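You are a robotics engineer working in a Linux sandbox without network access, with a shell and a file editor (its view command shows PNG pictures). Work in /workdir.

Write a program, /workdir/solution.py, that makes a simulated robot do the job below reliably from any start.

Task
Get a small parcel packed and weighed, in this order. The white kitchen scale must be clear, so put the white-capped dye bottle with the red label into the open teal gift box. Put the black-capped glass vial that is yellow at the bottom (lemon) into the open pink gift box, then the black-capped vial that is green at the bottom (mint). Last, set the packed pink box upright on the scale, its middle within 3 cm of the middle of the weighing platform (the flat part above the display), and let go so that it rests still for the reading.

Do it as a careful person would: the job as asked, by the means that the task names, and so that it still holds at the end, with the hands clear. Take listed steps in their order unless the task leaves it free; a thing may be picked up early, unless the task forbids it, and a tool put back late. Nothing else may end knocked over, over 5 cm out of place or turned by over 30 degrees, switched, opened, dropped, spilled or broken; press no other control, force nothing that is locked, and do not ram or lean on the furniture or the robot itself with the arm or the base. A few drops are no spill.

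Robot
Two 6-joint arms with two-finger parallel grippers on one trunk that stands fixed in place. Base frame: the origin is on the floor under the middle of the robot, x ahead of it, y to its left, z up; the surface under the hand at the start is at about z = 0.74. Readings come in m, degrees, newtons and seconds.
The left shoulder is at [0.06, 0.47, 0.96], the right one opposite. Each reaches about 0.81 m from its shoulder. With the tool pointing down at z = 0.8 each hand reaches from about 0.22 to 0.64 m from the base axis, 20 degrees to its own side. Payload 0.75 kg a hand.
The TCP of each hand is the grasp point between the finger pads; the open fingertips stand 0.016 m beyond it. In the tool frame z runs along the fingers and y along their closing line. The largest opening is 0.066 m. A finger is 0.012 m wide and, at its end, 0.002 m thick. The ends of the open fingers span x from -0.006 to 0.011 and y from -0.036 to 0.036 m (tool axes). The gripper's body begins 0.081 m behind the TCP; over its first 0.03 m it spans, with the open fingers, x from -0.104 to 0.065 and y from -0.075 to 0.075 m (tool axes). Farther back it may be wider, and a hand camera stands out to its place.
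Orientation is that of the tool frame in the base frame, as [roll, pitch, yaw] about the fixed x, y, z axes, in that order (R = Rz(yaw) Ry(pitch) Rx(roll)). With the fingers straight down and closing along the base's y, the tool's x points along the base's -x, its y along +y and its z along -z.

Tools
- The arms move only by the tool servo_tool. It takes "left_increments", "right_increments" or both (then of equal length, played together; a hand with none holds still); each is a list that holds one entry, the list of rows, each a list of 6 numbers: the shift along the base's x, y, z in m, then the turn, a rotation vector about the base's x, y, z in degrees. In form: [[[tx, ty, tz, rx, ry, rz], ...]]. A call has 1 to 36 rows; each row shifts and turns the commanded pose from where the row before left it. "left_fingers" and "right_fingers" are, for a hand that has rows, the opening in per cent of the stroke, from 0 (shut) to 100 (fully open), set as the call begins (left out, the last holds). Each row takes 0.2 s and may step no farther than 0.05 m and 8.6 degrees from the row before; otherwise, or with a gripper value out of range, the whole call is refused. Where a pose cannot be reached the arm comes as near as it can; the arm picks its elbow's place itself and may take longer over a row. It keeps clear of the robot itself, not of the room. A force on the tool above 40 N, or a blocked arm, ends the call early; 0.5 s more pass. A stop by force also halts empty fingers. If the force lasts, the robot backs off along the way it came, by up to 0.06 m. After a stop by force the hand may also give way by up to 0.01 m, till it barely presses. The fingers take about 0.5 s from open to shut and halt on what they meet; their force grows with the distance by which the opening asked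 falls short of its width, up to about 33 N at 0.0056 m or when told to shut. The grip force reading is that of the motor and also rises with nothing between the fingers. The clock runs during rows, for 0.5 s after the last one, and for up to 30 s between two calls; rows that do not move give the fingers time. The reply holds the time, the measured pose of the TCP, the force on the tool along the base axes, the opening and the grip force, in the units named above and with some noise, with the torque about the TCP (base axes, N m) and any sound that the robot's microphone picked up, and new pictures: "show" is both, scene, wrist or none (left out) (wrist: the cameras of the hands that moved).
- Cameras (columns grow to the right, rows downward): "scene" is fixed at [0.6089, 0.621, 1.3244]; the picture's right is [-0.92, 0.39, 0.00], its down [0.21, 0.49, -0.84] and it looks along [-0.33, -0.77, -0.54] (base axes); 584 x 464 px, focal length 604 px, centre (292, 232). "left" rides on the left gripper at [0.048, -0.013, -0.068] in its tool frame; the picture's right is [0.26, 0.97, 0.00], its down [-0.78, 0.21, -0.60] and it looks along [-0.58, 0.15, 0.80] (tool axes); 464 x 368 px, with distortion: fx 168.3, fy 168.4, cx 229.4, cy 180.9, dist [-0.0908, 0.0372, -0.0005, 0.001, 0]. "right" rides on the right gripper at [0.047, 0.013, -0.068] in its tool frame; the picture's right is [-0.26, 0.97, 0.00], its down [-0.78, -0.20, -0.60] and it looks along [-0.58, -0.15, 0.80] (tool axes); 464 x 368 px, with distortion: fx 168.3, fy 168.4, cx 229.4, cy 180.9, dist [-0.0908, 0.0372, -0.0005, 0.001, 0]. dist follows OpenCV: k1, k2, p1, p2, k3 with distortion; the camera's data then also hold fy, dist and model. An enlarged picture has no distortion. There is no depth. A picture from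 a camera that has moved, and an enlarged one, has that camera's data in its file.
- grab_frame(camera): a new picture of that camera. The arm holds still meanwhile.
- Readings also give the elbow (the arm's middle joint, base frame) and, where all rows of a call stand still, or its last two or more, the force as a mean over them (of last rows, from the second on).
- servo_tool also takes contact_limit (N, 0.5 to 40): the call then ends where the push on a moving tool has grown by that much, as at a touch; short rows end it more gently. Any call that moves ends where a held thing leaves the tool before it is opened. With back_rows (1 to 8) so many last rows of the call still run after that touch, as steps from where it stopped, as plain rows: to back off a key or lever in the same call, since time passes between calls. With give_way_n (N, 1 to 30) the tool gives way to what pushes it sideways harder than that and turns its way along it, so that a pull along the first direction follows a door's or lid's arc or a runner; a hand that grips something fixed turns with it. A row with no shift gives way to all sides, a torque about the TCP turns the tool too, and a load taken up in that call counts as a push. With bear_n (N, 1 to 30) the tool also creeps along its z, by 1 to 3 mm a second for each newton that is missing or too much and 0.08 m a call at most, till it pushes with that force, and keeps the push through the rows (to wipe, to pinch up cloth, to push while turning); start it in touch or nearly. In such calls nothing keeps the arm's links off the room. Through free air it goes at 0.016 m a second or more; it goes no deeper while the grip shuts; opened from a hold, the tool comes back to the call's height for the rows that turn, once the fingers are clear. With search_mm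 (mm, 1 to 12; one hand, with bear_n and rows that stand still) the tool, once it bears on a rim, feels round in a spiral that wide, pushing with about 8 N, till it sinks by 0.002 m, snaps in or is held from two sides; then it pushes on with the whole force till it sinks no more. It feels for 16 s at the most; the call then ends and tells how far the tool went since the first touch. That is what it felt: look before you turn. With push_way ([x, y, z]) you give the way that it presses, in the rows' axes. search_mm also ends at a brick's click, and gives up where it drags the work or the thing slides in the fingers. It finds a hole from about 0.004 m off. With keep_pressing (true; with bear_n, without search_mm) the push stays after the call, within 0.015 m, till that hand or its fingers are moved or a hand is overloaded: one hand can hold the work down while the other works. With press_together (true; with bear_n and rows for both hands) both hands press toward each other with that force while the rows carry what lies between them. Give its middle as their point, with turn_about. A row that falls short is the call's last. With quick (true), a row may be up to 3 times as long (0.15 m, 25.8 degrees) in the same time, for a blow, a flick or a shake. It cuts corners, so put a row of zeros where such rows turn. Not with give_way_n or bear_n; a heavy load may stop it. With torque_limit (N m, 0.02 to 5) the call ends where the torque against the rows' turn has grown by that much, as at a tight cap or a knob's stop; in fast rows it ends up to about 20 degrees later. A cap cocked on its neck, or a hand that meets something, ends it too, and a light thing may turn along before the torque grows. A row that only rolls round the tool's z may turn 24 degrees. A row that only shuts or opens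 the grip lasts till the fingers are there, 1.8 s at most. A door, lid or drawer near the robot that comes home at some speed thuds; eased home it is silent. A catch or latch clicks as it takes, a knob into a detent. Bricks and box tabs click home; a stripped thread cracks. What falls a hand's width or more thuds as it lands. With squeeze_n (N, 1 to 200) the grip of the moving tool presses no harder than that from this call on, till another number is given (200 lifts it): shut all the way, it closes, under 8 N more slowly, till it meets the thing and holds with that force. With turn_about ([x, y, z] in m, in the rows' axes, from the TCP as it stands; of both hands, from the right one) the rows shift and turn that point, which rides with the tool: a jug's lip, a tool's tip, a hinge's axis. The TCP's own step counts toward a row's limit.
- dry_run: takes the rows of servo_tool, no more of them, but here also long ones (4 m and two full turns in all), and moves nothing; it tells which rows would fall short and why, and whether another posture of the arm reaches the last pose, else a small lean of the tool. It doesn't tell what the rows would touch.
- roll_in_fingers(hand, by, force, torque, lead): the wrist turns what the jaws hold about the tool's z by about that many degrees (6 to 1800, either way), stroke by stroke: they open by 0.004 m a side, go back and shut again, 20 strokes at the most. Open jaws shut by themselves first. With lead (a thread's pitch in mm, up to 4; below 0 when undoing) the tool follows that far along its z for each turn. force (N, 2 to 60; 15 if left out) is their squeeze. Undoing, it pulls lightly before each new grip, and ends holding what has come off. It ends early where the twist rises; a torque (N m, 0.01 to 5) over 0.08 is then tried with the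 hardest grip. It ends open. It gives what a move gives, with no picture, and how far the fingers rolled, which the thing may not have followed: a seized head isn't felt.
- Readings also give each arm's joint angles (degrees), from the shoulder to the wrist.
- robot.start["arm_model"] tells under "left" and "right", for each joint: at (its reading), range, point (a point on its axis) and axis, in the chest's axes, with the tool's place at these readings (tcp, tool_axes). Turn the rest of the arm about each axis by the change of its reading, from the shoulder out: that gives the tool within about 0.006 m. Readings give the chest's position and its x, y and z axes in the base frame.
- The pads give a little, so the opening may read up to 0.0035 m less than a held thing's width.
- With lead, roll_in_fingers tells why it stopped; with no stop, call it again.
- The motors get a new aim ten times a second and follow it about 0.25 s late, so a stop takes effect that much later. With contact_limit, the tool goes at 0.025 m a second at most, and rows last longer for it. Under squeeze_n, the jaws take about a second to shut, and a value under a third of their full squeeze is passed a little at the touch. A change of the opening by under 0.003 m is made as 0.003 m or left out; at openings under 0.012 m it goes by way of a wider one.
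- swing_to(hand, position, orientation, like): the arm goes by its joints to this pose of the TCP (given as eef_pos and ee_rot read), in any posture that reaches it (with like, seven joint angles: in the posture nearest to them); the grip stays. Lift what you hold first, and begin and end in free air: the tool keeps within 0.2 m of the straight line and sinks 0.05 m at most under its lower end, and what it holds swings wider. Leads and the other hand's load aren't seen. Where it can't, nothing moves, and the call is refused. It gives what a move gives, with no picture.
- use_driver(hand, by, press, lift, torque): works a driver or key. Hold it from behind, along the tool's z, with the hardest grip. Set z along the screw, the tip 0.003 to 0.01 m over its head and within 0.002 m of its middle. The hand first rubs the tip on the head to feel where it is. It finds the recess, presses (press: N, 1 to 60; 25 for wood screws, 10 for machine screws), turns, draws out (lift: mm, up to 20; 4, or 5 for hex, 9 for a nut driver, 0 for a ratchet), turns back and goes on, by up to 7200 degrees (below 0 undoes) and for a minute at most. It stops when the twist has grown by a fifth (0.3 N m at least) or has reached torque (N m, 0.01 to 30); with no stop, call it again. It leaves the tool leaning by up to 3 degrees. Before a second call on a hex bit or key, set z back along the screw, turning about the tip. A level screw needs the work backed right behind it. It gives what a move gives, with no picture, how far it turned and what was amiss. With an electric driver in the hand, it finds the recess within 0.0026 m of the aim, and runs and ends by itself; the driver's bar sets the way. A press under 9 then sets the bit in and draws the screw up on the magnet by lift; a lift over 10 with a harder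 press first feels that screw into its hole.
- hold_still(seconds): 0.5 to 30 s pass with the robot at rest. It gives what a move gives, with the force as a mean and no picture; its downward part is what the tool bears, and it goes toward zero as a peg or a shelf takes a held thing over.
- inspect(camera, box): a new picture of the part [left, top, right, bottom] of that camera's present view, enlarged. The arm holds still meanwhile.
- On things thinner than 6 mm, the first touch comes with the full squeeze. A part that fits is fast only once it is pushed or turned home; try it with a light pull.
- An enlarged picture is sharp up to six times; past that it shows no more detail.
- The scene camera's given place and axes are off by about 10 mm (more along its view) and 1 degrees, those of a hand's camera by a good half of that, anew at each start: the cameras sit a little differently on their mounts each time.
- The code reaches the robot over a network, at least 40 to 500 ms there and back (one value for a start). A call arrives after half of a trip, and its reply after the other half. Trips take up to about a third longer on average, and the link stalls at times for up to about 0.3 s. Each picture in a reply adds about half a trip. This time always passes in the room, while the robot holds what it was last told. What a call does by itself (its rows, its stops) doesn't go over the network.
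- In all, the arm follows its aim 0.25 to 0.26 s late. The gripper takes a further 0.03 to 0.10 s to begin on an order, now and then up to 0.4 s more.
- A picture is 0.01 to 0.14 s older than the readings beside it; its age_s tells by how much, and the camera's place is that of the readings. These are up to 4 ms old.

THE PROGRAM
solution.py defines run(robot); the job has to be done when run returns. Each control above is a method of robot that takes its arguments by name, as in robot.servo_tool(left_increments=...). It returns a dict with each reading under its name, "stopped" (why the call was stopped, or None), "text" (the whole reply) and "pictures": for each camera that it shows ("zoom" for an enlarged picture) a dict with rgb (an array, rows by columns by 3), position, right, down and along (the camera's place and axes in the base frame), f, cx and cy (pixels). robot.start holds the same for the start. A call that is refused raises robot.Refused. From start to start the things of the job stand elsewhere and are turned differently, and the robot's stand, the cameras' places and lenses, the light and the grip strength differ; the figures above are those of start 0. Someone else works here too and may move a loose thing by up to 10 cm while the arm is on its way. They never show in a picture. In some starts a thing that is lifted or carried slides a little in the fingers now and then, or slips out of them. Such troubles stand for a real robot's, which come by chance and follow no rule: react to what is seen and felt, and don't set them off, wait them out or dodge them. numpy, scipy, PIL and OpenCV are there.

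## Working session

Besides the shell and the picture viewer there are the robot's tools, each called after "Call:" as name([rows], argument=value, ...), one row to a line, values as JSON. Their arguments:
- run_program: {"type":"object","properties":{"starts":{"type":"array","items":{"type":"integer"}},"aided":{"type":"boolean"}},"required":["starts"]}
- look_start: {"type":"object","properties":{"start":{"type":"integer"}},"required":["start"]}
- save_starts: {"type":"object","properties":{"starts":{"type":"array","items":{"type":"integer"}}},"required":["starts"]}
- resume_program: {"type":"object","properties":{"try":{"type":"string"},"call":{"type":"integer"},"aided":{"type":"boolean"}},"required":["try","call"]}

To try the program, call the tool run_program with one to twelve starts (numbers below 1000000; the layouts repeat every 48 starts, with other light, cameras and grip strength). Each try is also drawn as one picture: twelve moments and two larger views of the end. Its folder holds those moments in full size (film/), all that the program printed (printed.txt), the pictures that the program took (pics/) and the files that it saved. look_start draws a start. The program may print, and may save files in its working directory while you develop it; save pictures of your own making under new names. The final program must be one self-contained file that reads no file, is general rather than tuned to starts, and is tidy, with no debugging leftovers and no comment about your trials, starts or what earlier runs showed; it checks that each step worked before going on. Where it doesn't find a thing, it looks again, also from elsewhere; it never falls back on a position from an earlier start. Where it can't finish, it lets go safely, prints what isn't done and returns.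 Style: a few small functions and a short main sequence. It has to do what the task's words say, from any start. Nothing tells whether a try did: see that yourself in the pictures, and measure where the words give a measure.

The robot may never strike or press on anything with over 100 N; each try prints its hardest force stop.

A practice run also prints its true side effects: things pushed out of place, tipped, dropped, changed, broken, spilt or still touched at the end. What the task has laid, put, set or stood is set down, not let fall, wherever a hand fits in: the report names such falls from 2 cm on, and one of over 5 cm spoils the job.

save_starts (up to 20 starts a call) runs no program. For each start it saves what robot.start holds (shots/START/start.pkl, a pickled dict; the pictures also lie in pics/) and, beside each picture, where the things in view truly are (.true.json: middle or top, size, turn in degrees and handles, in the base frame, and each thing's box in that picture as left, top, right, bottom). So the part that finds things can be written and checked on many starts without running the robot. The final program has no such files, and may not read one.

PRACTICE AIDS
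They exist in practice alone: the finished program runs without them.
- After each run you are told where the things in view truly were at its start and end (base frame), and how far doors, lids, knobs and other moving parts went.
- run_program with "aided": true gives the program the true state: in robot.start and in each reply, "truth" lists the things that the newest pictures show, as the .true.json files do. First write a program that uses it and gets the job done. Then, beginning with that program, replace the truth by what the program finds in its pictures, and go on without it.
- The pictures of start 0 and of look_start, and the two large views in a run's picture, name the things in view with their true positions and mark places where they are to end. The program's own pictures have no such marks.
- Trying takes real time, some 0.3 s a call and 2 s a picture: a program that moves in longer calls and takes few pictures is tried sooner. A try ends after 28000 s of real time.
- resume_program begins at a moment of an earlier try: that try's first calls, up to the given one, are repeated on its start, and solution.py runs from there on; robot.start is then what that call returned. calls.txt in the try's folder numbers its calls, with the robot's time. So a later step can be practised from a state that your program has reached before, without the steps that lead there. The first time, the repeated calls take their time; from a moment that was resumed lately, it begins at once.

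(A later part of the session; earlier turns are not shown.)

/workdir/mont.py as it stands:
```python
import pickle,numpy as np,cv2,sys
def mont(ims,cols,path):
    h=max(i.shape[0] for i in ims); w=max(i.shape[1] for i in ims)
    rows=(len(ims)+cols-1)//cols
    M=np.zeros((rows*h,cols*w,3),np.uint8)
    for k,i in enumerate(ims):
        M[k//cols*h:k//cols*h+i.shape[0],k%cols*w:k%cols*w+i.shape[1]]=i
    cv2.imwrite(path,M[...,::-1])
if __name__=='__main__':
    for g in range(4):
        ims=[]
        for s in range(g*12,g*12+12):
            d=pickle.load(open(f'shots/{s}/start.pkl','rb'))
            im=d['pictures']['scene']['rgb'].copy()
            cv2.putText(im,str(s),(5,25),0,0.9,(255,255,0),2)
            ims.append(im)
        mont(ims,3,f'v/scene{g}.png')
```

Call:
run_program(starts=[2,4], aided=true)

```text
start 2: the program ran to its end; ended at 42 s after 22 calls; force stops 0; side effects: none; picture: runs/004_start2/film.png
truly, at the start (base frame, m): red dye bottle middle [0.358, 0.15, 0.792], turned -90.0 degrees; gift box middle [0.538, 0.247, 0.788], turned 1.0 degrees; lemon scent vial middle [0.48, 0.02, 0.768], turned -90.0 degrees; gift box middle [0.292, -0.126, 0.788], turned 102.0 degrees; mint scent vial middle [0.42, -0.23, 0.768], turned -90.0 degrees; kitchen scale pan top [0.358, 0.15, 0.758], turned -90.0 degrees; red dye lid middle [0.358, 0.15, 0.833], turned to -0.0 degrees (shut 0.0, open 165.0); bottle cap middle [0.358, 0.15, 0.823], turned -90.0 degrees; kitchen scale middle [0.34, 0.15, 0.749], turned -90.0 degrees; vial cap middle [0.42, -0.23, 0.793], turned -90.0 degrees; kitchen scale tare button middle [0.254, 0.095, 0.759], slid to -0.0 (shut 0.0, open 0.002); vial cap middle [0.48, 0.02, 0.793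], turned -90.0 degrees; spare cup middle [0.53, -0.26, 0.763], turned -90.0 degrees; stir stick middle [0.59, -0.14, 0.741], turned 70.0 degrees; spare cup middle [0.515, -0.36, 0.763], turned -90.0 degrees
truly, at the end (base frame, m): red dye bottle middle [0.358, 0.15, 0.792], turned -90.0 degrees; gift box middle [0.538, 0.247, 0.788], turned 1.0 degrees; lemon scent vial middle [0.48, 0.02, 0.768], turned -90.0 degrees; gift box middle [0.292, -0.126, 0.788], turned 102.0 degrees; mint scent vial middle [0.42, -0.23, 0.768], turned -90.0 degrees; kitchen scale pan top [0.358, 0.15, 0.758], turned -90.0 degrees; red dye lid middle [0.358, 0.15, 0.833], turned to -0.0 degrees (shut 0.0, open 165.0); bottle cap middle [0.358, 0.15, 0.823], turned -90.0 degrees; kitchen scale middle [0.34, 0.15, 0.749], turned -90.0 degrees; kitchen scale tare button middle [0.254, 0.095, 0.759], slid to -0.0 (shut 0.0, open 0.002); vial cap middle [0.48, 0.02, 0.793], turned -90.0 degrees; vial cap middle [0.42, -0.23, 0.793], turned -90.0 degrees; stir stick middle [0.59, -0.14, 0.741], turned 70.0 degrees; spare cup middle [0.53, -0.26, 0.763], turned -90.0 degrees; mould lid middle [0.732, -0.061, 0.774], turned to -0.0 degrees (shut 0.0, open 172.0); bath bomb mould middle [0.742, -0.07, 0.752], turned -40.0 degrees
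truly, parts that move: red dye lid turns from 0 (shut) to 165 (open) degrees: -0 at the start, -0 to -0 on the way, -0 at the end; kitchen scale tare button slides from 0 (shut) to 2 (open) mm: -0 at the start, -0 to -0 on the way, -0 at the end; mould lid turns from 0 (shut) to 172 (open) degrees: -0 at the start, -0 to -0 on the way, -0 at the end
degrees; no clear posture reaches the last pose from here)', 'truth': [{'name': 'red dye bottle', 'centre': [0.358, 0.15, 0.792], 'size': [0.031, 0.031, 0.068], 'yaw': -90.0, 'tilt': 0, 'foot_top_z': [0.758, 0.826]}, {'name': 'gift box', 'centre': [0.538, 0.247, 0.788], 'size': [0.131, 0.131, 0.097], 'yaw': 1.0, 'tilt': 0, 'foot_top_z': [0.74, 0.837]}, {'name': 'lemon scent vial', 'centre': [0.48, 0.02, 0.768], 'size': [0.021, 0.021, 0.056], 'yaw': -90.0, 'tilt': 0, 'foot_top_z': [0.74, 0.795]}, {'name': 'gift box', 'centre': [0.292, -0.126, 0.788], 'size': [0.131, 0.131, 0.097], 'yaw': 102.0, 'tilt': 0, 'foot_top_z': [0.74, 0.837]}, {'name': 'mint scent vial', 'centre': [0.42, -0.23, 0.768], 'size': [0.021, 0.021, 0.056], 'yaw': -90.0, 'tilt': 0, 'foot_top_z': [0.74, 0.795]}, {'name': 'kitchen scale pan', 'top': [0.358, 0.15, 0.758], 'size': [0.146, 0.14], 'yaw': -90.0}, {'name': 'red dye lid', 'centre': [0.358, 0.15, 0.833], 'handles': [[0.345, 0.15, 0.834]], 'moves': 'turns', 'axis': [0.0, 1.0, 0.0], 'pivot': [0.37, 0.15, 0.83], 'now': -0.0, 'shut_open': [0.0, 165.0]}, {'name': 'bottle cap', 'centre': [0.358, 0.15, 0.823], 'size': [0.023, 0.023, 0.014], 'yaw': -90.0, 'tilt': 0, 'foot_top_z': [0.816, 0.83]}, {'name': 'kitchen scale', 'centre': [0.34, 0.15, 0.749], 'size': [0.17, 0.22, 0.018], 'yaw': -90.0, 'tilt': 0, 'foot_top_z': [0.74, 0.758]}, {'name': 'kitchen scale tare button', 'centre': [0.254, 0.095, 0.759], 'handles':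 [[0.254, 0.095, 0.761]], 'moves': 'slides', 'axis': [0.0, 0.0, -1.0], 'now': -0.0, 'shut_open': [0.0, 0.002]}, {'name': 'vial cap', 'centre': [0.48, 0.02, 0.793], 'size': [0.018, 0.018, 0.012], 'yaw': -90.0, 'tilt': 0, 'foot_top_z': [0.786, 0.799]}, {'name': 'vial cap', 'centre': [0.42, -0.23, 0.793], 'size': [0.018, 0.018, 0.012], 'yaw': -90.0, 'tilt': 0, 'foot_top_z': [0.786, 0.799]}, {'name': 'stir stick', 'centre': [0.59, -0.14, 0.741], 'size': [0.11, 0.002, 0.002], 'yaw': 70.0, 'tilt': 0, 'foot_top_z': [0.74, 0.742]}, {'name': 'spare cup', 'centre': [0.53, -0.26, 0.763], 'size': [0.069, 0.069, 0.047], 'yaw': -90.0, 'tilt': 0, 'foot_top_z': [0.74, 0.787]}, {'name': 'mould lid', 'centre': [0.732, -0.061, 0.774], 'handles': [[0.808, -0.118, 0.781]], 'moves': 'turns', 'axis': [-0.64, -0.77, 0.0], 'pivot': [0.685, -0.022, 0.764], 'now': -0.0, 'shut_open': [0.0, 172.0]}, {'name': 'bath bomb mould', 'centre': [0.742, -0.07, 0.752], 'size': [0.148, 0.191, 0.023], 'yaw': -40.0, 'tilt': 0, 'foot_top_z': [0.74, 0.764]}], 'pictures': {}}

start 4: the program ran to its end; ended at 55 s after 22 calls; force stops 0; side effects: none; picture: runs/004_start4/film.png
truly, at the start (base frame, m): red dye bottle middle [0.358, 0.15, 0.792], turned -90.0 degrees; gift box middle [0.573, 0.248, 0.788], turned 65.0 degrees; lemon scent vial middle [0.48, 0.02, 0.768], turned -90.0 degrees; gift box middle [0.353, -0.114, 0.788], turned 31.0 degrees; mint scent vial middle [0.42, -0.23, 0.768], turned -90.0 degrees; kitchen scale pan top [0.358, 0.15, 0.758], turned -90.0 degrees; red dye lid middle [0.358, 0.15, 0.833], turned to -0.0 degrees (shut 0.0, open 165.0); bottle cap middle [0.358, 0.15, 0.823], turned -90.0 degrees; vial cap middle [0.42, -0.23, 0.793], turned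 -90.0 degrees; vial cap middle [0.48, 0.02, 0.793], turned -90.0 degrees; kitchen scale middle [0.34, 0.15, 0.749], turned -90.0 degrees; kitchen scale tare button middle [0.254, 0.095, 0.759], slid to -0.0 (shut 0.0, open 0.002); spare cup middle [0.53, -0.26, 0.763], turned -90.0 degrees; stir stick middle [0.59, -0.14, 0.741], turned 70.0 degrees; spare cup middle [0.515, -0.36, 0.763], turned -90.0 degrees
truly, at the end (base frame, m): red dye bottle middle [0.358, 0.15, 0.792], turned -90.0 degrees; gift box middle [0.573, 0.248, 0.788], turned 65.0 degrees; lemon scent vial middle [0.48, 0.02, 0.768], turned -90.0 degrees; gift box middle [0.301, -0.122, 0.788], turned 32.0 degrees; mint scent vial middle [0.42, -0.23, 0.768], turned -90.0 degrees; kitchen scale pan top [0.358, 0.15, 0.758], turned -90.0 degrees; red dye lid middle [0.358, 0.15, 0.833], turned to -0.0 degrees (shut 0.0, open 165.0); bottle cap middle [0.358, 0.15, 0.823], turned -90.0 degrees; kitchen scale middle [0.34, 0.15, 0.749], turned -90.0 degrees; kitchen scale tare button middle [0.254, 0.095, 0.759], slid to -0.0 (shut 0.0, open 0.002); vial cap middle [0.48, 0.02, 0.793], turned -90.0 degrees; vial cap middle [0.42, -0.23, 0.793], turned -90.0 degrees; stir stick middle [0.59, -0.14, 0.741], turned 70.0 degrees; spare cup middle [0.53, -0.26, 0.763], turned -90.0 degrees; mould lid middle [0.732, -0.061, 0.774], turned to -0.0 degrees (shut 0.0, open 172.0); bath bomb mould middle [0.742, -0.07, 0.752], turned -40.0 degrees
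truly, parts that move: red dye lid turns from 0 (shut) to 165 (open) degrees: -0 at the start, -0 to -0 on the way, -0 at the end; kitchen scale tare button slides from 0 (shut) to 2 (open) mm: -0 at the start, -0 to -0 on the way, -0 at the end; mould lid turns from 0 (shut) to 172 (open) degrees: -0 at the start, -0 to -0 on the way, -0 at the end
degrees; no clear posture reaches the last pose from here)', 'truth': [{'name': 'red dye bottle', 'centre': [0.358, 0.15, 0.792], 'size': [0.031, 0.031, 0.068], 'yaw': -90.0, 'tilt': 0, 'foot_top_z': [0.758, 0.826]}, {'name': 'gift box', 'centre': [0.573, 0.248, 0.788], 'size': [0.131, 0.131, 0.097], 'yaw': 65.0, 'tilt': 0, 'foot_top_z': [0.74, 0.837]}, {'name': 'lemon scent vial', 'centre': [0.48, 0.02, 0.768], 'size': [0.021, 0.021, 0.056], 'yaw': -90.0, 'tilt': 0, 'foot_top_z': [0.74, 0.795]}, {'name': 'gift box', 'centre': [0.301, -0.122, 0.788], 'size': [0.131, 0.131, 0.097], 'yaw': 32.0, 'tilt': 0, 'foot_top_z': [0.74, 0.837]}, {'name': 'mint scent vial', 'centre': [0.42, -0.23, 0.768], 'size': [0.021, 0.021, 0.056], 'yaw': -90.0, 'tilt': 0, 'foot_top_z': [0.74, 0.795]}, {'name': 'kitchen scale pan', 'top': [0.358, 0.15, 0.758], 'size': [0.146, 0.14], 'yaw': -90.0}, {'name': 'red dye lid', 'centre': [0.358, 0.15, 0.833], 'handles': [[0.345, 0.15, 0.834]], 'moves': 'turns', 'axis': [0.0, 1.0, 0.0], 'pivot': [0.37, 0.15, 0.83], 'now': -0.0, 'shut_open': [0.0, 165.0]}, {'name': 'bottle cap', 'centre': [0.358, 0.15, 0.823], 'size': [0.023, 0.023, 0.014], 'yaw': -90.0, 'tilt': 0, 'foot_top_z': [0.816, 0.83]}, {'name': 'kitchen scale', 'centre': [0.34, 0.15, 0.749], 'size': [0.17, 0.22, 0.018], 'yaw': -90.0, 'tilt': 0, 'foot_top_z': [0.74, 0.758]}, {'name': 'kitchen scale tare button', 'centre': [0.254, 0.095, 0.759], 'handles':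 [[0.254, 0.095, 0.761]], 'moves': 'slides', 'axis': [0.0, 0.0, -1.0], 'now': -0.0, 'shut_open': [0.0, 0.002]}, {'name': 'vial cap', 'centre': [0.48, 0.02, 0.793], 'size': [0.018, 0.018, 0.012], 'yaw': -90.0, 'tilt': 0, 'foot_top_z': [0.786, 0.799]}, {'name': 'vial cap', 'centre': [0.42, -0.23, 0.793], 'size': [0.018, 0.018, 0.012], 'yaw': -90.0, 'tilt': 0, 'foot_top_z': [0.786, 0.799]}, {'name': 'stir stick', 'centre': [0.59, -0.14, 0.741], 'size': [0.11, 0.002, 0.002], 'yaw': 70.0, 'tilt': 0, 'foot_top_z': [0.74, 0.742]}, {'name': 'spare cup', 'centre': [0.53, -0.26, 0.763], 'size': [0.069, 0.069, 0.047], 'yaw': -90.0, 'tilt': 0, 'foot_top_z': [0.74, 0.787]}, {'name': 'mould lid', 'centre': [0.732, -0.061, 0.774], 'handles': [[0.808, -0.118, 0.781]], 'moves': 'turns', 'axis': [-0.64, -0.77, 0.0], 'pivot': [0.685, -0.022, 0.764], 'now': -0.0, 'shut_open': [0.0, 172.0]}, {'name': 'bath bomb mould', 'centre': [0.742, -0.07, 0.752], 'size': [0.148, 0.191, 0.023], 'yaw': -40.0, 'tilt': 0, 'foot_top_z': [0.74, 0.764]}], 'pictures': {}}
```

```bash
cd /workdir; ls runs/004_start2 runs/004_start2/pics | head -70 | tr '\n' ' '; cut -c1-700 runs/004_start2/printed.txt | grep -v "^\[{"; cut -c1-250 runs/004_start4/printed.txt | grep err; cat runs/004_start2/calls.txt | head -5 | cut -c1-300
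```

```text
runs/004_start2: calls.txt film film.png log.pkl pics printed.txt solution.py  runs/004_start2/pics: 000_left.json 000_left.png 000_right.json 000_right.png 000_scene.json 000_scene.png 002_left.json 002_left.png 002_scene.json 002_scene.png 003_zoom.json 003_zoom.png 004_left.json 004_left.png 004_scene.json 004_scene.png 005_left.json 005_left.png 005_scene.json 005_scene.png 006_left.json 006_left.png 006_scene.json 006_scene.png 007_left.json 007_left.png 007_scene.json 007_scene.png 008_left.json 008_left.png 008_scene.json 008_scene.png 009_left.json 009_left.png 009_scene.json 009_scene.png 010_left.json 010_left.png 010_scene.json 010_scene.png 011_left.json 011_left.png 011_scene.json 011_scene.png 012_left.json 012_left.png 013_zoom.json 013_zoom.png 015_right.json 015_right.png 015_scene.json 015_scene.png 016_right.json 016_right.png 016_scene.json 016_scene.png 017_right.json 017_right.png 017_scene.json 017_scene.png dict_keys(['stopped', 'text', 't', 'left_eef_pos', 'left_ee_rot', 'left_ft_force', 'left_torque', 'left_finger_gap', 'left_grasp_force', 'left_joint angles', 'left_elbow', 'right_eef_pos', 'right_ee_rot', 'right_ft_force', 'right_torque', 'right_finger_gap', 'right_grasp_force', 'right_joint angles', 'right_elbow', 'chest position', 'chest axes', 'truth', 'pictures', 'arm_model'])
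right [ 0.25 -0.35  1.  ] err [2.6 0.2 4.4] [ 0.3 -0.2 -0.1] [10.5, 8.3, 4.2] [31.8, -24.3, 0.0, 124.6, 0.2, 79.4, 31.8] 2.6 None
t: 2.6
left_eef_pos: [0.321, 0.1499, 1.023]
left_ee_rot: [179.5, -0.3, 179.9]
left_ft_force: [0.5, 0.1, -0.4]
left_torque: [-0.13, -0.04, 0.01]
left_finger_gap: 0.066
left_grasp_force: 0.0
left_joint angles: [50.8, 11.1, 0.0, 82.8, -0.1, 86.8, 50.7]
left_elbow: [0.133, 0.38, 1.2431]
right_eef_pos: [0.2526, -0.3498, 1.0044]
right_ee_rot: [179.7, 0.2, 179.9]
right_ft_force: [10.5, 8.3, 4.2]
right_torque: [0.04, -0.27, 0.01]
right_finger_gap: 0.066
right_grasp_force: 0.1
right_joint angles: [31.8, -24.3, 0.0, 124.6, 0.2, 79.4, 31.8]
right_elbow: [0.0009, -0.507, 1.2581]
right joints allow a turn about the tool's z of: [140.0, -200.0]
chest position: [0.0001, 0.0001, 0.9599]
chest axes: [[1.0, 0.0, 0.0], [0.0, 1.0, 0.0], [0.0, 0.0, 1.0]]
left [0.25 0.35 1.  ] err [ 0.3 -1.2  4.6] [-0.2 -0.1  0.1] [10.4, -7.9, 2.2] [32.4, -24.5, 0.0, 124.7, 0.2, 79.6, 32.3] 4.9 None
{'position': array([ 0.9015, -0.1469,  1.487 ]), 'right': array([0.339 , 0.9408, 0.    ]), 'down': array([ 0.6466, -0.233 , -0.7263]), 'along': array([-0.6833,  0.2462, -0.6873]), 'f': 1087.0, 'cx': 292.0, 'cy': 164.0, 'age_s': 0.027} (464, 584, 3) dict_keys(['stopped', 'text', '2.00 times; it has an f, cx and cy of its own', 'truth', 'pictures'])
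left [0.35 0.15 1.  ] err [-1.5  3.1  3.4] [-0.6  0.6  0.4] [-10.8, 13.3, -6.4] [47.3, 14.1, 0.0, 82.3, 0.8, 83.7, 2.6] 7.4 None
left [0.35 0.15 0.9 ] err [-0.9  1.   7. ] [-0.7  0.3  0.4] [2.9, -1.0, 6.3] [47.4, 18.9, 0.0, 94.2, 0.8, 66.5, 2.5] 9.1 None
left [0.35 0.15 0.9 ] err [-0.8  2.7 -8.8] [ 0.8  1.7 -0. ] [11.9, -11.1, -2.2] [47.8, 10.8, 0.0, 112.0, -0.4, 39.0, 3.0] 10.5 None
left [0.35 0.15 0.9 ] err [-2.4  1.4  2.5] [-0.3 -0.3 -0.5] [-11.7, 10.7, -1.2] [47.9, 18.9, 0.0, 95.1, 0.1, 65.5, 47.4] 12.7 None
left [0.35 0.15 0.9 ] err [-2.3  1.6  2.4] [-0.2  1.5 -0. ] [-9.9, 9.4, -1.2] [47.3, 19.7, 0.0, 94.0, 1.3, 67.2, -43.3] 16.0 None
left [0.48 0.02 0.9 ] err [-1.5  2.7 -1.3] [-0.2  1.  -0.4] [-12.5, 13.7, 0.4] [46.8, 43.6, 0.0, 55.8, 0.4, 61.2, 1.3] 18.2 None
left [0.55 0.2  0.92] err [ -2.2  -0.3 -18.8] [ 0.2  2.1 -0.4] [19.7, -12.2, -0.1] [29.2, 32.2, 0.0, 75.4, -0.6, 54.4, 4.1] 20.4 None
left [ 0.35 -0.08  0.92] err [-1.6  3.8 -0.7] [0.1 1.  0. ] [-4.4, 9.0, 1.1] [62.2, 44.3, 0.0, 50.5, 0.0, 65.8, 2.3] 23.6 None
left [0.35 0.15 0.95] err [-1.5 -4.1 -9.3] [0.3 1.4 0.1] [11.6, -13.8, -2.1] [47.9, 18.3, 0.0, 88.4, 0.9, 74.5, 2.7] 26.0 None
{'position': array([0.3079, 0.1699, 1.0097]), 'right': array([ 0.5013,  0.8653, -0.0094]), 'down': array([ 0.7093, -0.4046,  0.5772]), 'along': array([ 0.4956, -0.296 , -0.8165]), 'f': 318.4, 'cx': 227.6, 'cy': 285.3, 'age_s': 0.035} (374, 464, 3)
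left [0.25 0.35 1.  ] err [ 1.7 -2.9  4.3] [-0.5  0.1 -0.4] [9.8, -7.7, 1.4] [32.2, -24.0, 0.0, 124.4, 0.5, 79.5, 31.7] 28.5 None
right [ 0.42 -0.23  0.95] err [-4.6 -3.4  4.7] [ 0.7  0.6 -0.3] [-15.1, -9.9, -5.9] [33.2, 15.6, 0.0, 89.6, 1.0, 75.0, 3.2] 30.9 None
right [ 0.42 -0.23  0.86] err [ 0.  -0.2  8.6] [1.  0.2 0. ] [3.0, 3.2, 7.5] [33.2, 22.4, 0.0, 96.8, 1.1, 60.5, 2.6] 32.3 None
right [ 0.42 -0.23  0.92] err [-0.9 -3.5 -6.4] [-0.1  2.   0.2] [16.1, 9.1, -0.7] [33.4, 8.8, 0.0, 109.9, -0.1, 43.1, 3.4] 33.7 None
right [ 0.34 -0.1   0.92] err [-2.3 -4.9  3.3] [ 0.6  0.8 -0.2] [-11.8, -17.1, -3.4] [52.3, 23.1, 0.0, 84.2, 1.0, 72.8, 2.1] 35.8 None
right [ 0.34 -0.1   0.92] err [-0.8 -3.1  3.5] [ 0.5 -0.1  0.2] [-0.4, -0.5, 3.3] [52.6, 23.2, 0.0, 84.1, 0.3, 72.2, 52.3] 38.0 None
right [0.48 0.02 0.9 ] err [-3.3 -1.7 -1.5] [0.2 1.3 0.2] [-24.7, -27.0, -4.6] [49.1, 53.3, 0.0, 37.6, 1.5, 69.9, -1.3] 40.2 None
right [0.35 0.1  0.92] err [  0.   -6.3 -23.1] [-1.4  2.1  0.4] [1.0, 0.0, -4.4] [62.7, 52.1, 0.0, 39.8, 0.4, 70.4, 2.4] 42.2 None
{'stopped': None, 'text': 'right hand would fall short: row 1 (row 1: the arm is stretched; short by 0.264 m and 0.0 degrees; no clear posture reaches the last pose from here)', 'right hand would fall short': 'row 1 (row 1: the arm is stretched; short by 0.264 m and 0.0 degrees; no clear posture reaches the last pose from here)', 'truth': [{'name': 'red dye bottle', 'centre': [0.358, 0.15, 0.792], 'size': [0.031, 0.031, 0.068], 'yaw': -90.0, 'tilt': 0, 'foot_top_z': [0.758, 0.826]}, {'name': 'gift box', 'centre': [0.538, 0.247, 0.788], 'size': [0.131, 0.131, 0.097], 'yaw': 1.0, 'tilt': 0, 'foot_top_z': [0.74, 0.837]}, {'name': 'lemon scent vial', 'centre': [0.48, 0.02, 0.768], 'size': [0.021
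right [ 0.25 -0.35  1.  ] err [0.9 0.6 6.4] [ 0.3 -0.  -0.2] [10.4, 8.4, 3.6] [32.0, -24.5, 0.0, 124.4, 0.3, 79.9, 32.1] 2.9 None
left [0.25 0.35 1.  ] err [-0.8 -0.9  4.9] [ 0.3  0.4 -0. ] [8.8, -7.6, 4.6] [32.5, -24.2, 0.0, 124.5, 0.0, 80.3, 32.5] 5.6 None
left [0.35 0.15 1.  ] err [-1.   3.6  2.2] [-0.5  0.5  0.3] [-10.2, 11.7, -5.6] [47.3, 14.1, 0.0, 82.5, 0.7, 83.4, 2.4] 9.5 None
left [0.35 0.15 0.9 ] err [1.  2.1 4.7] [-0.6  0.3  0.1] [1.5, -1.8, 6.5] [47.3, 19.2, 0.0, 94.2, 0.7, 66.4, 2.0] 11.7 None
left [0.35 0.15 0.9 ] err [-1.2  3.9 -7.9] [ 0.7  1.7 -0.3] [11.9, -10.2, -2.0] [47.6, 10.5, 0.0, 112.2, 0.1, 39.0, 2.4] 13.9 None
left [0.35 0.15 0.9 ] err [-3.4  2.3  2.6] [-0.3 -0.2 -0.4] [-11.5, 11.2, -1.4] [47.9, 18.8, 0.0, 95.3, 0.0, 65.6, 47.5] 16.7 None
left [0.35 0.15 0.9 ] err [-2.4  2.8  3. ] [-0.   1.3  0.1] [-5.9, 6.3, 1.8] [47.3, 19.5, 0.0, 94.1, 1.0, 67.3, -43.0] 20.6 None
left [0.48 0.02 0.9 ] err [-2.8  4.7 -1.4] [-0.1  1.  -0.7] [-15.8, 17.5, -0.8] [46.7, 43.1, 0.0, 56.8, 0.4, 60.8, 1.1] 23.4 None
left [0.55 0.2  0.92] err [ -2.    0.9 -16.4] [ 0.2  2.  -0.5] [19.4, -11.3, -0.6] [29.0, 31.9, 0.0, 75.5, -0.6, 54.6, 3.8] 26.3 None
left [ 0.35 -0.08  0.92] err [-0.1  4.6 -0.8] [ 0.   0.8 -0. ] [-12.5, 23.5, -3.1] [62.0, 44.3, 0.0, 50.7, -0.1, 65.5, 2.2] 30.1 None
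left [0.35 0.15 0.95] err [ 0.4 -0.7 -8.2] [0.4 1.7 0. ] [12.1, -13.2, -1.6] [47.4, 18.2, 0.0, 88.3, 1.0, 75.0, 2.1] 33.2 None
left [0.25 0.35 1.  ] err [ 1.1 -0.3  3.5] [-0.6  0.2 -0.4] [10.1, -7.8, 2.0] [31.6, -24.3, 0.0, 124.8, 0.7, 79.5, 31.0] 36.6 None
right [ 0.42 -0.23  0.95] err [-3.2 -2.   4.8] [ 0.7  0.5 -0.5] [-14.8, -10.4, -3.4] [33.3, 15.8, 0.0, 89.2, 0.9, 75.0, 3.6] 39.3 None
right [ 0.42 -0.23  0.86] err [-1.3  0.3  9. ] [ 0.9  0.  -0.5] [2.5, 0.8, 5.2] [33.5, 22.2, 0.0, 97.1, 0.9, 60.3, 3.4] 41.3 None
right [ 0.42 -0.23  0.92] err [-0.5 -1.4 -5.6] [0.2 2.  0.3] [15.8, 9.1, -1.2] [33.6, 8.8, 0.0, 109.8, 0.0, 43.0, 3.5] 43.4 None
right [ 0.34 -0.1   0.92] err [-0.4 -4.4  3.9] [ 0.6  0.8 -0.4] [-11.8, -14.9, -3.0] [52.2, 23.4, 0.0, 83.7, 1.0, 73.0, 2.2] 46.0 None
right [ 0.34 -0.1   0.92] err [-0.6 -1.2  3.2] [ 0.6 -0.4  0.2] [6.6, 7.2, 5.3] [52.8, 23.4, 0.0, 83.8, 0.1, 72.2, 52.6] 48.9 None
right [0.48 0.02 0.9 ] err [-3.1 -2.5  0.5] [0.4 1.  0.6] [-23.2, -26.6, -4.8] [49.0, 52.7, 0.0, 38.5, 1.6, 69.3, -1.7] 51.9 None
right [0.35 0.1  0.92] err [ -0.1  -5.2 -19.2] [-1.3  2.   0.5] [-6.9, -14.4, -7.1] [62.7, 52.1, 0.0, 39.1, 0.4, 70.9, 2.3] 54.6 None
1 2.6 s servo_tool
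2 4.9 s servo_tool
3 5.0 s inspect
4 7.4 s servo_tool
5 9.1 s servo_tool
```

```bash
cd /workdir; python3 -c "
from mont import *
L=pickle.load(open('runs/004_start2/log.pkl','rb'))
ims=[r['pictures'][t]['rgb'] for t,r in L if t in r['pictures'] and t!='zoom']
mont(ims[:16],4,'v/w.png')
ims=[r['pictures']['scene']['rgb'] for t,r in L if 'scene' in r['pictures']]
mont([ims[i] for i in (1,3,4,7,8,11)],3,'v/s.png')
"

```

```text
(no output)
```

View /workdir/v/w.png

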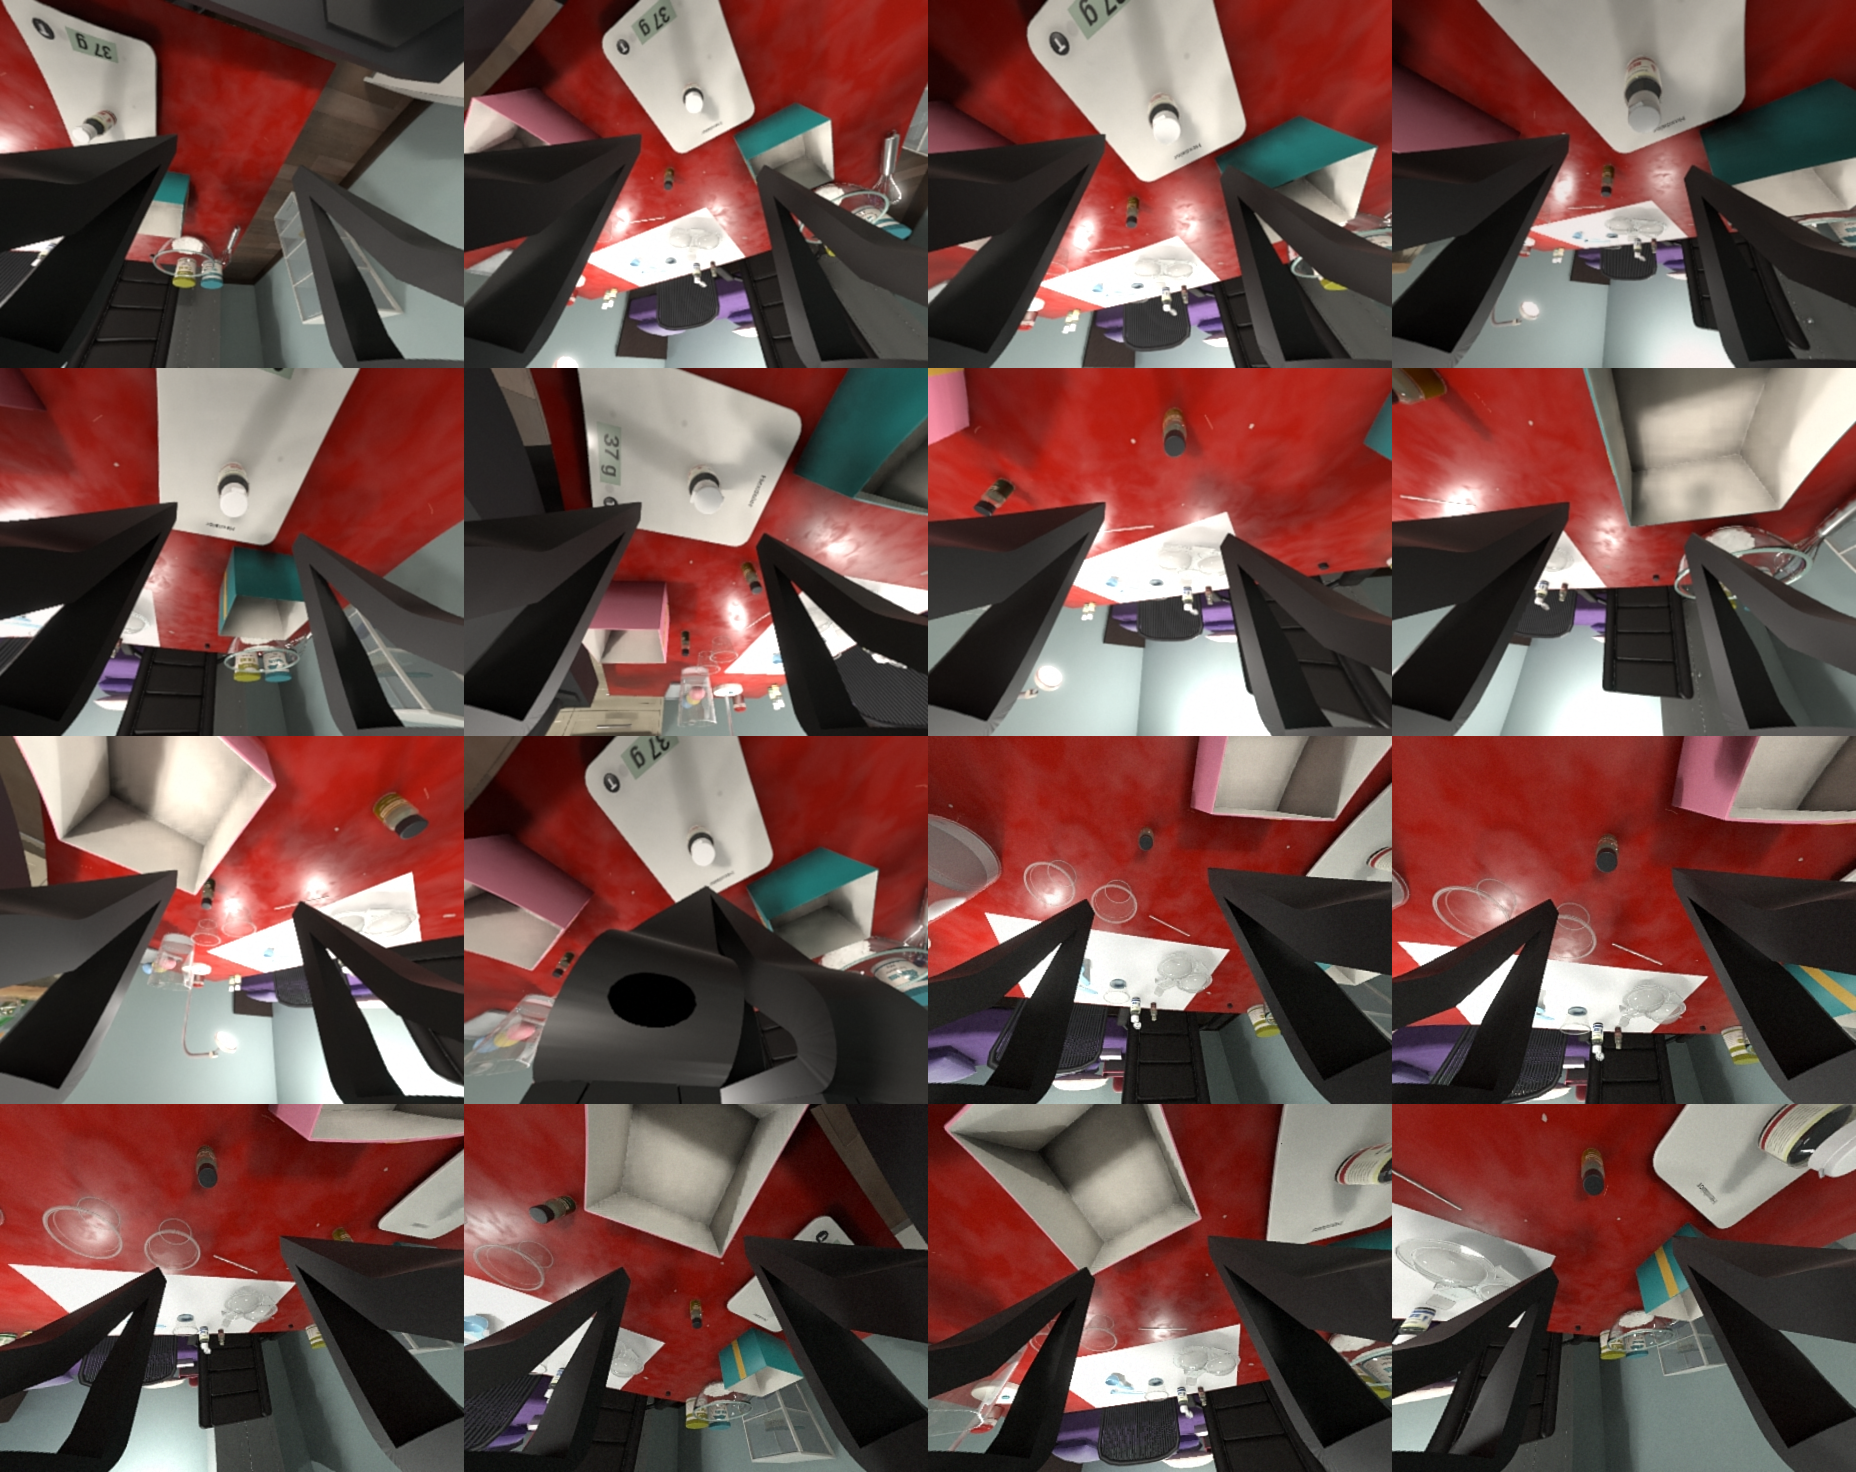

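View /workdir/v/s.png

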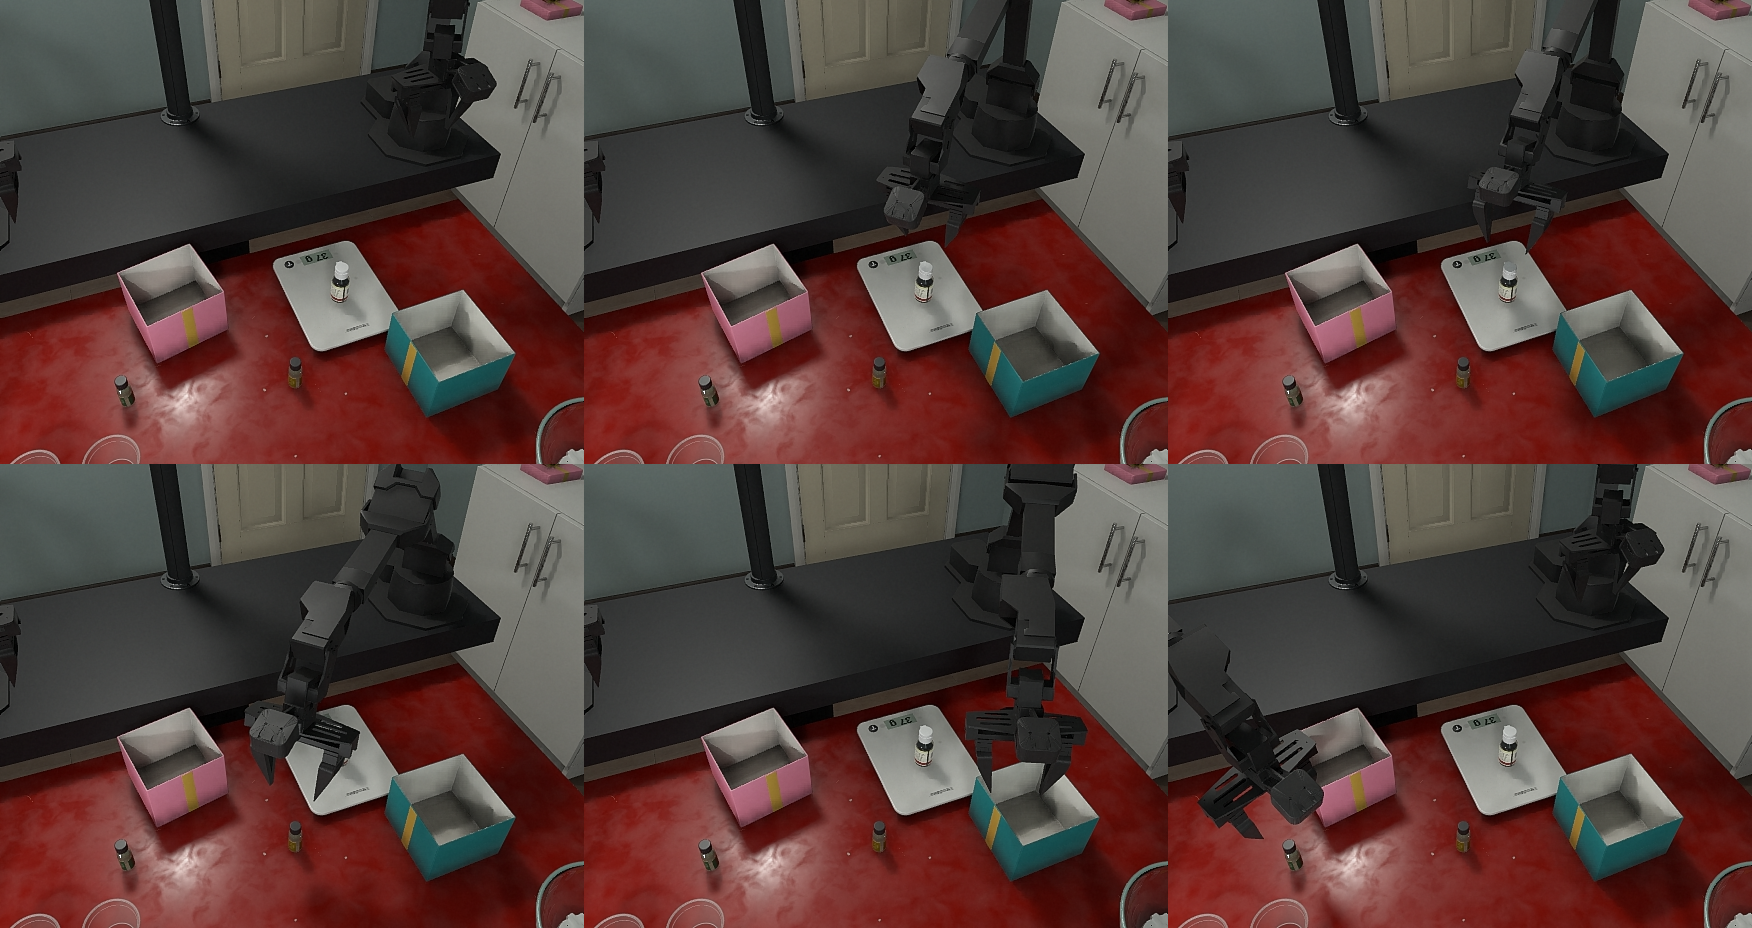

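```bash
cd /workdir; cat > ov.py <<'E'
from mont import *
from scipy.spatial.transform import Rotation as Rot
def proj(c,P):
    P=np.atleast_2d(P)-c['position']; x=P@c['right']; y=P@c['down']; z=P@c['along']
    x=x/z;y=y/z
    if 'dist' in c:
        k1,k2,p1,p2,k3=c['dist']; r=x*x+y*y; f=1+k1*r+k2*r*r+k3*r**3
        x,y=x*f+2*p1*x*y+p2*(r+2*x*x),y*f+p1*(r+2*y*y)+2*p2*x*y
    uv=np.stack([c['cx']+c['f']*x,c['cy']+c.get('fy',c['f'])*y],-1); uv[z<0.01]=np.nan
    return uv
def lines(t):
    L=[]
    if 'size' not in t or 'centre' not in t: return L
    c=np.array(t['centre']); s=np.array(t['size'])/2; a=np.radians(t['yaw']); R=np.array([[np.cos(a),-np.sin(a),0],[np.sin(a),np.cos(a),0],[0,0,1]])
    if t['name'] in('gift box','kitchen scale'):
        q=[(-1,-1),(1,-1),(1,1),(-1,1)]
        for i in range(4):
            A=np.array(q[i]);B=np.array(q[(i+1)%4])
            L.append(np.linspace(c+R@(np.r_[A,1]*s),c+R@(np.r_[B,1]*s),20))
            if t['name']=='gift box': L.append(np.linspace(c+R@(np.r_[A,1]*s),c+R@(np.r_[A,-1]*s),20))
    elif t['name'] in('vial cap','bottle cap','red dye bottle','lemon scent vial','mint scent vial'):
        th=np.linspace(0,6.283,30)
        L.append(c+np.c_[s[0]*np.cos(th),s[0]*np.sin(th),0*th+s[2]*(1 if 'cap' in t['name'] else -1)])
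    return L
def draw(c,truth,k=2):
    im=cv2.resize(c['rgb'],None,fx=k,fy=k,interpolation=cv2.INTER_CUBIC)
    for t in truth:
        for l in lines(t):
            uv=proj(c,l); uv=uv[np.isfinite(uv).all(1)&(np.abs(uv).max(1)<2000)]
            if len(uv)>1: cv2.polylines(im,[np.round(uv*k).astype(np.int32)],False,(0,255,0),1,cv2.LINE_AA)
    return im
if __name__=='__main__':
    L=pickle.load(open(sys.argv[1]+'/log.pkl','rb'))
    ims=[draw(r['pictures'][t],r['truth'],1.3) for t,r in L if t in r['pictures'] and t!='zoom']
    mont([ims[i] for i in (1,2,3,5,6,7,8,11,14)],3,'v/w.png')
E
python3 ov.py runs/004_start2
```

```text
(no output)
```

View /workdir/v/w.png

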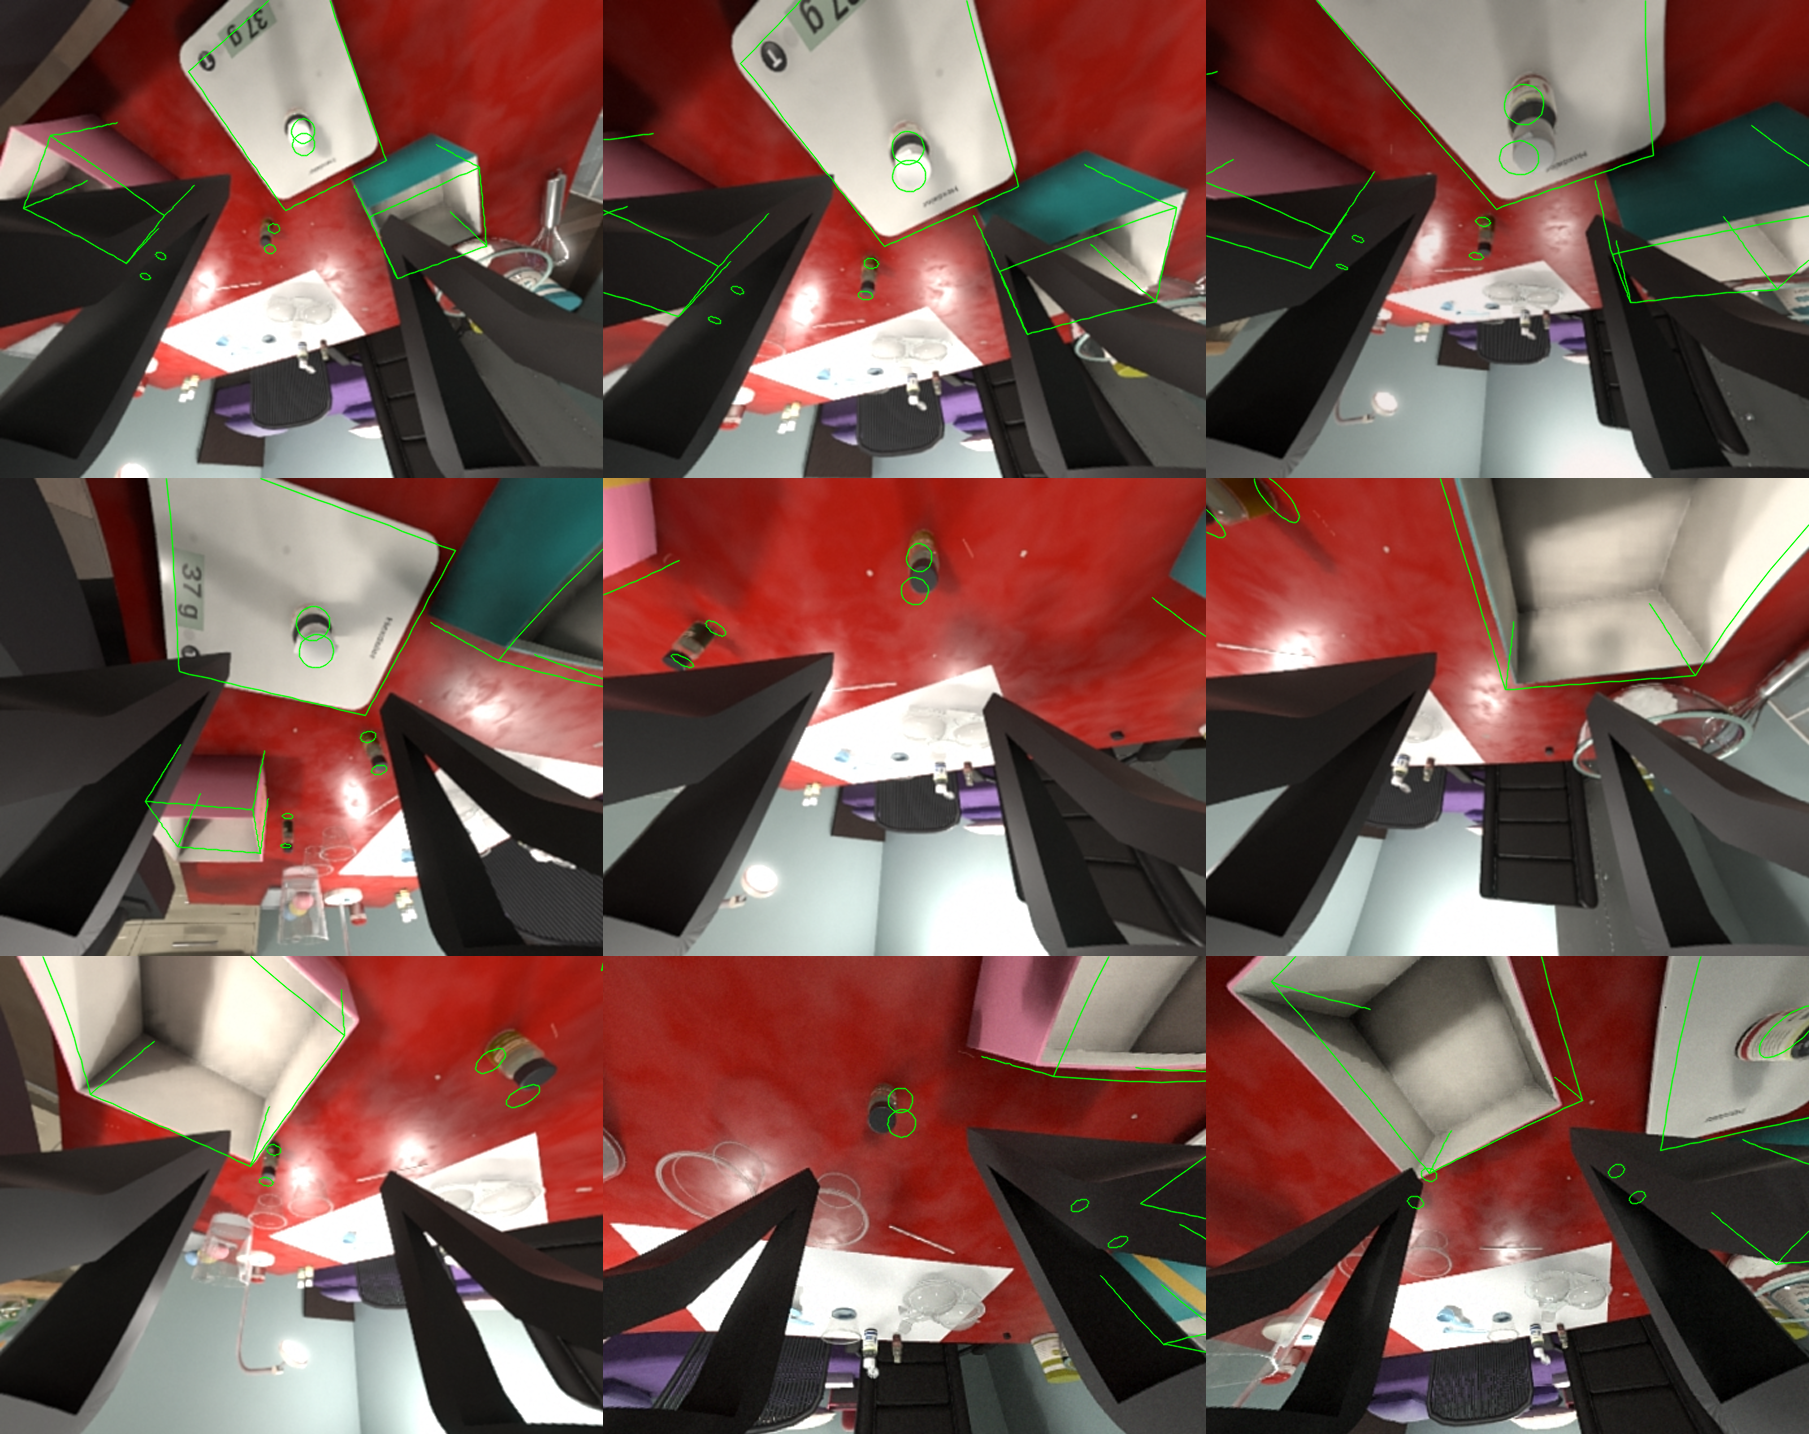

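```bash
cd /workdir; cat > solution.py <<'E'
import numpy as np, pickle, time
from scipy.spatial.transform import Rotation as Rot
LOG=[]
def rot(e): return Rot.from_euler('xyz',e,degrees=True).as_matrix()
def tool(az,tilt):
    return Rot.from_euler('z',az,degrees=True).as_matrix()@Rot.from_euler('y',-tilt,degrees=True).as_matrix()@np.diag([-1.,1,-1])
def run(robot):
    last=[robot.start]
    cmd={h:(np.array(robot.start[h+'_eef_pos']),rot(robot.start[h+'_ee_rot'])) for h in('left','right')}
    def rec(tag,r):
        r['cmd']=dict(cmd);LOG.append((tag,r)); last[0]=r; return r
    def move(h,p,R,**kw):
        p0,R0=cmd[h]; d=np.array(p)-p0; rv=Rot.from_matrix(R@R0.T).as_rotvec(degrees=True)
        n=int(max(1,np.ceil(np.linalg.norm(d)/0.03),np.ceil(np.linalg.norm(rv)/8)))
        rows=[list(d/n)+list(rv/n)]*n+[[0]*6]
        r=robot.servo_tool(**{h+'_increments':[rows]},**kw); cmd[h]=(np.array(p),R)
        e=np.array(r[h+'_eef_pos'])-p; er=Rot.from_matrix(rot(r[h+'_ee_rot'])@R.T).as_rotvec(degrees=True)
        print(h,np.round(p,3),'err',(e*1000).round(1),er.round(1),r[h+'_ft_force'],r[h+'_joint angles'],r['t'],r['stopped'])
        return rec(h,r)
    def T(name): return np.array([t['centre'] for t in last[0]['truth'] if t['name']==name][0])
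    def zoom(h): rec('zoom',robot.inspect(camera=h,box=[140,50,326,198]))
    def az(h,p): return np.degrees(np.arctan2(p[1]-(0.47 if h=='left' else -0.47),p[0]-0.06))
    rec('start',robot.start)
    move('right',[0.2,-0.4,1.0],tool(0,0))
    move('left',[0.2,0.4,1.0],tool(0,0),show='scene')
    b,l,m=T('red dye bottle'),T('lemon scent vial'),T('mint scent vial')
    for h,p,top,t in [('left',b,0.837,15),('left',l,0.799,20),('right',m,0.799,5)]:
        a=az(h,p)
        for dz in (0.16,0.08,0.03,0.0):
            move(h,[p[0],p[1],top+dz],tool(a,t),show='wrist')
            if dz<0.05: zoom(h)
        rec('scene',robot.grab_frame(camera='scene'))
        move(h,[p[0],p[1],top+0.16],tool(a,t),show='wrist')
        # wiggle for play
        for dx,dy in ((0.02,0.02),(0,0),(-0.02,-0.02),(0,0)):
            move(h,[p[0]+dx,p[1]+dy*(1 if h=='left' else -1),top+0.16],tool(a,t),show='wrist' if dx==0 else 'none')
    pickle.dump(LOG,open('log.pkl','wb'))
E
```

```text
(no output)
```

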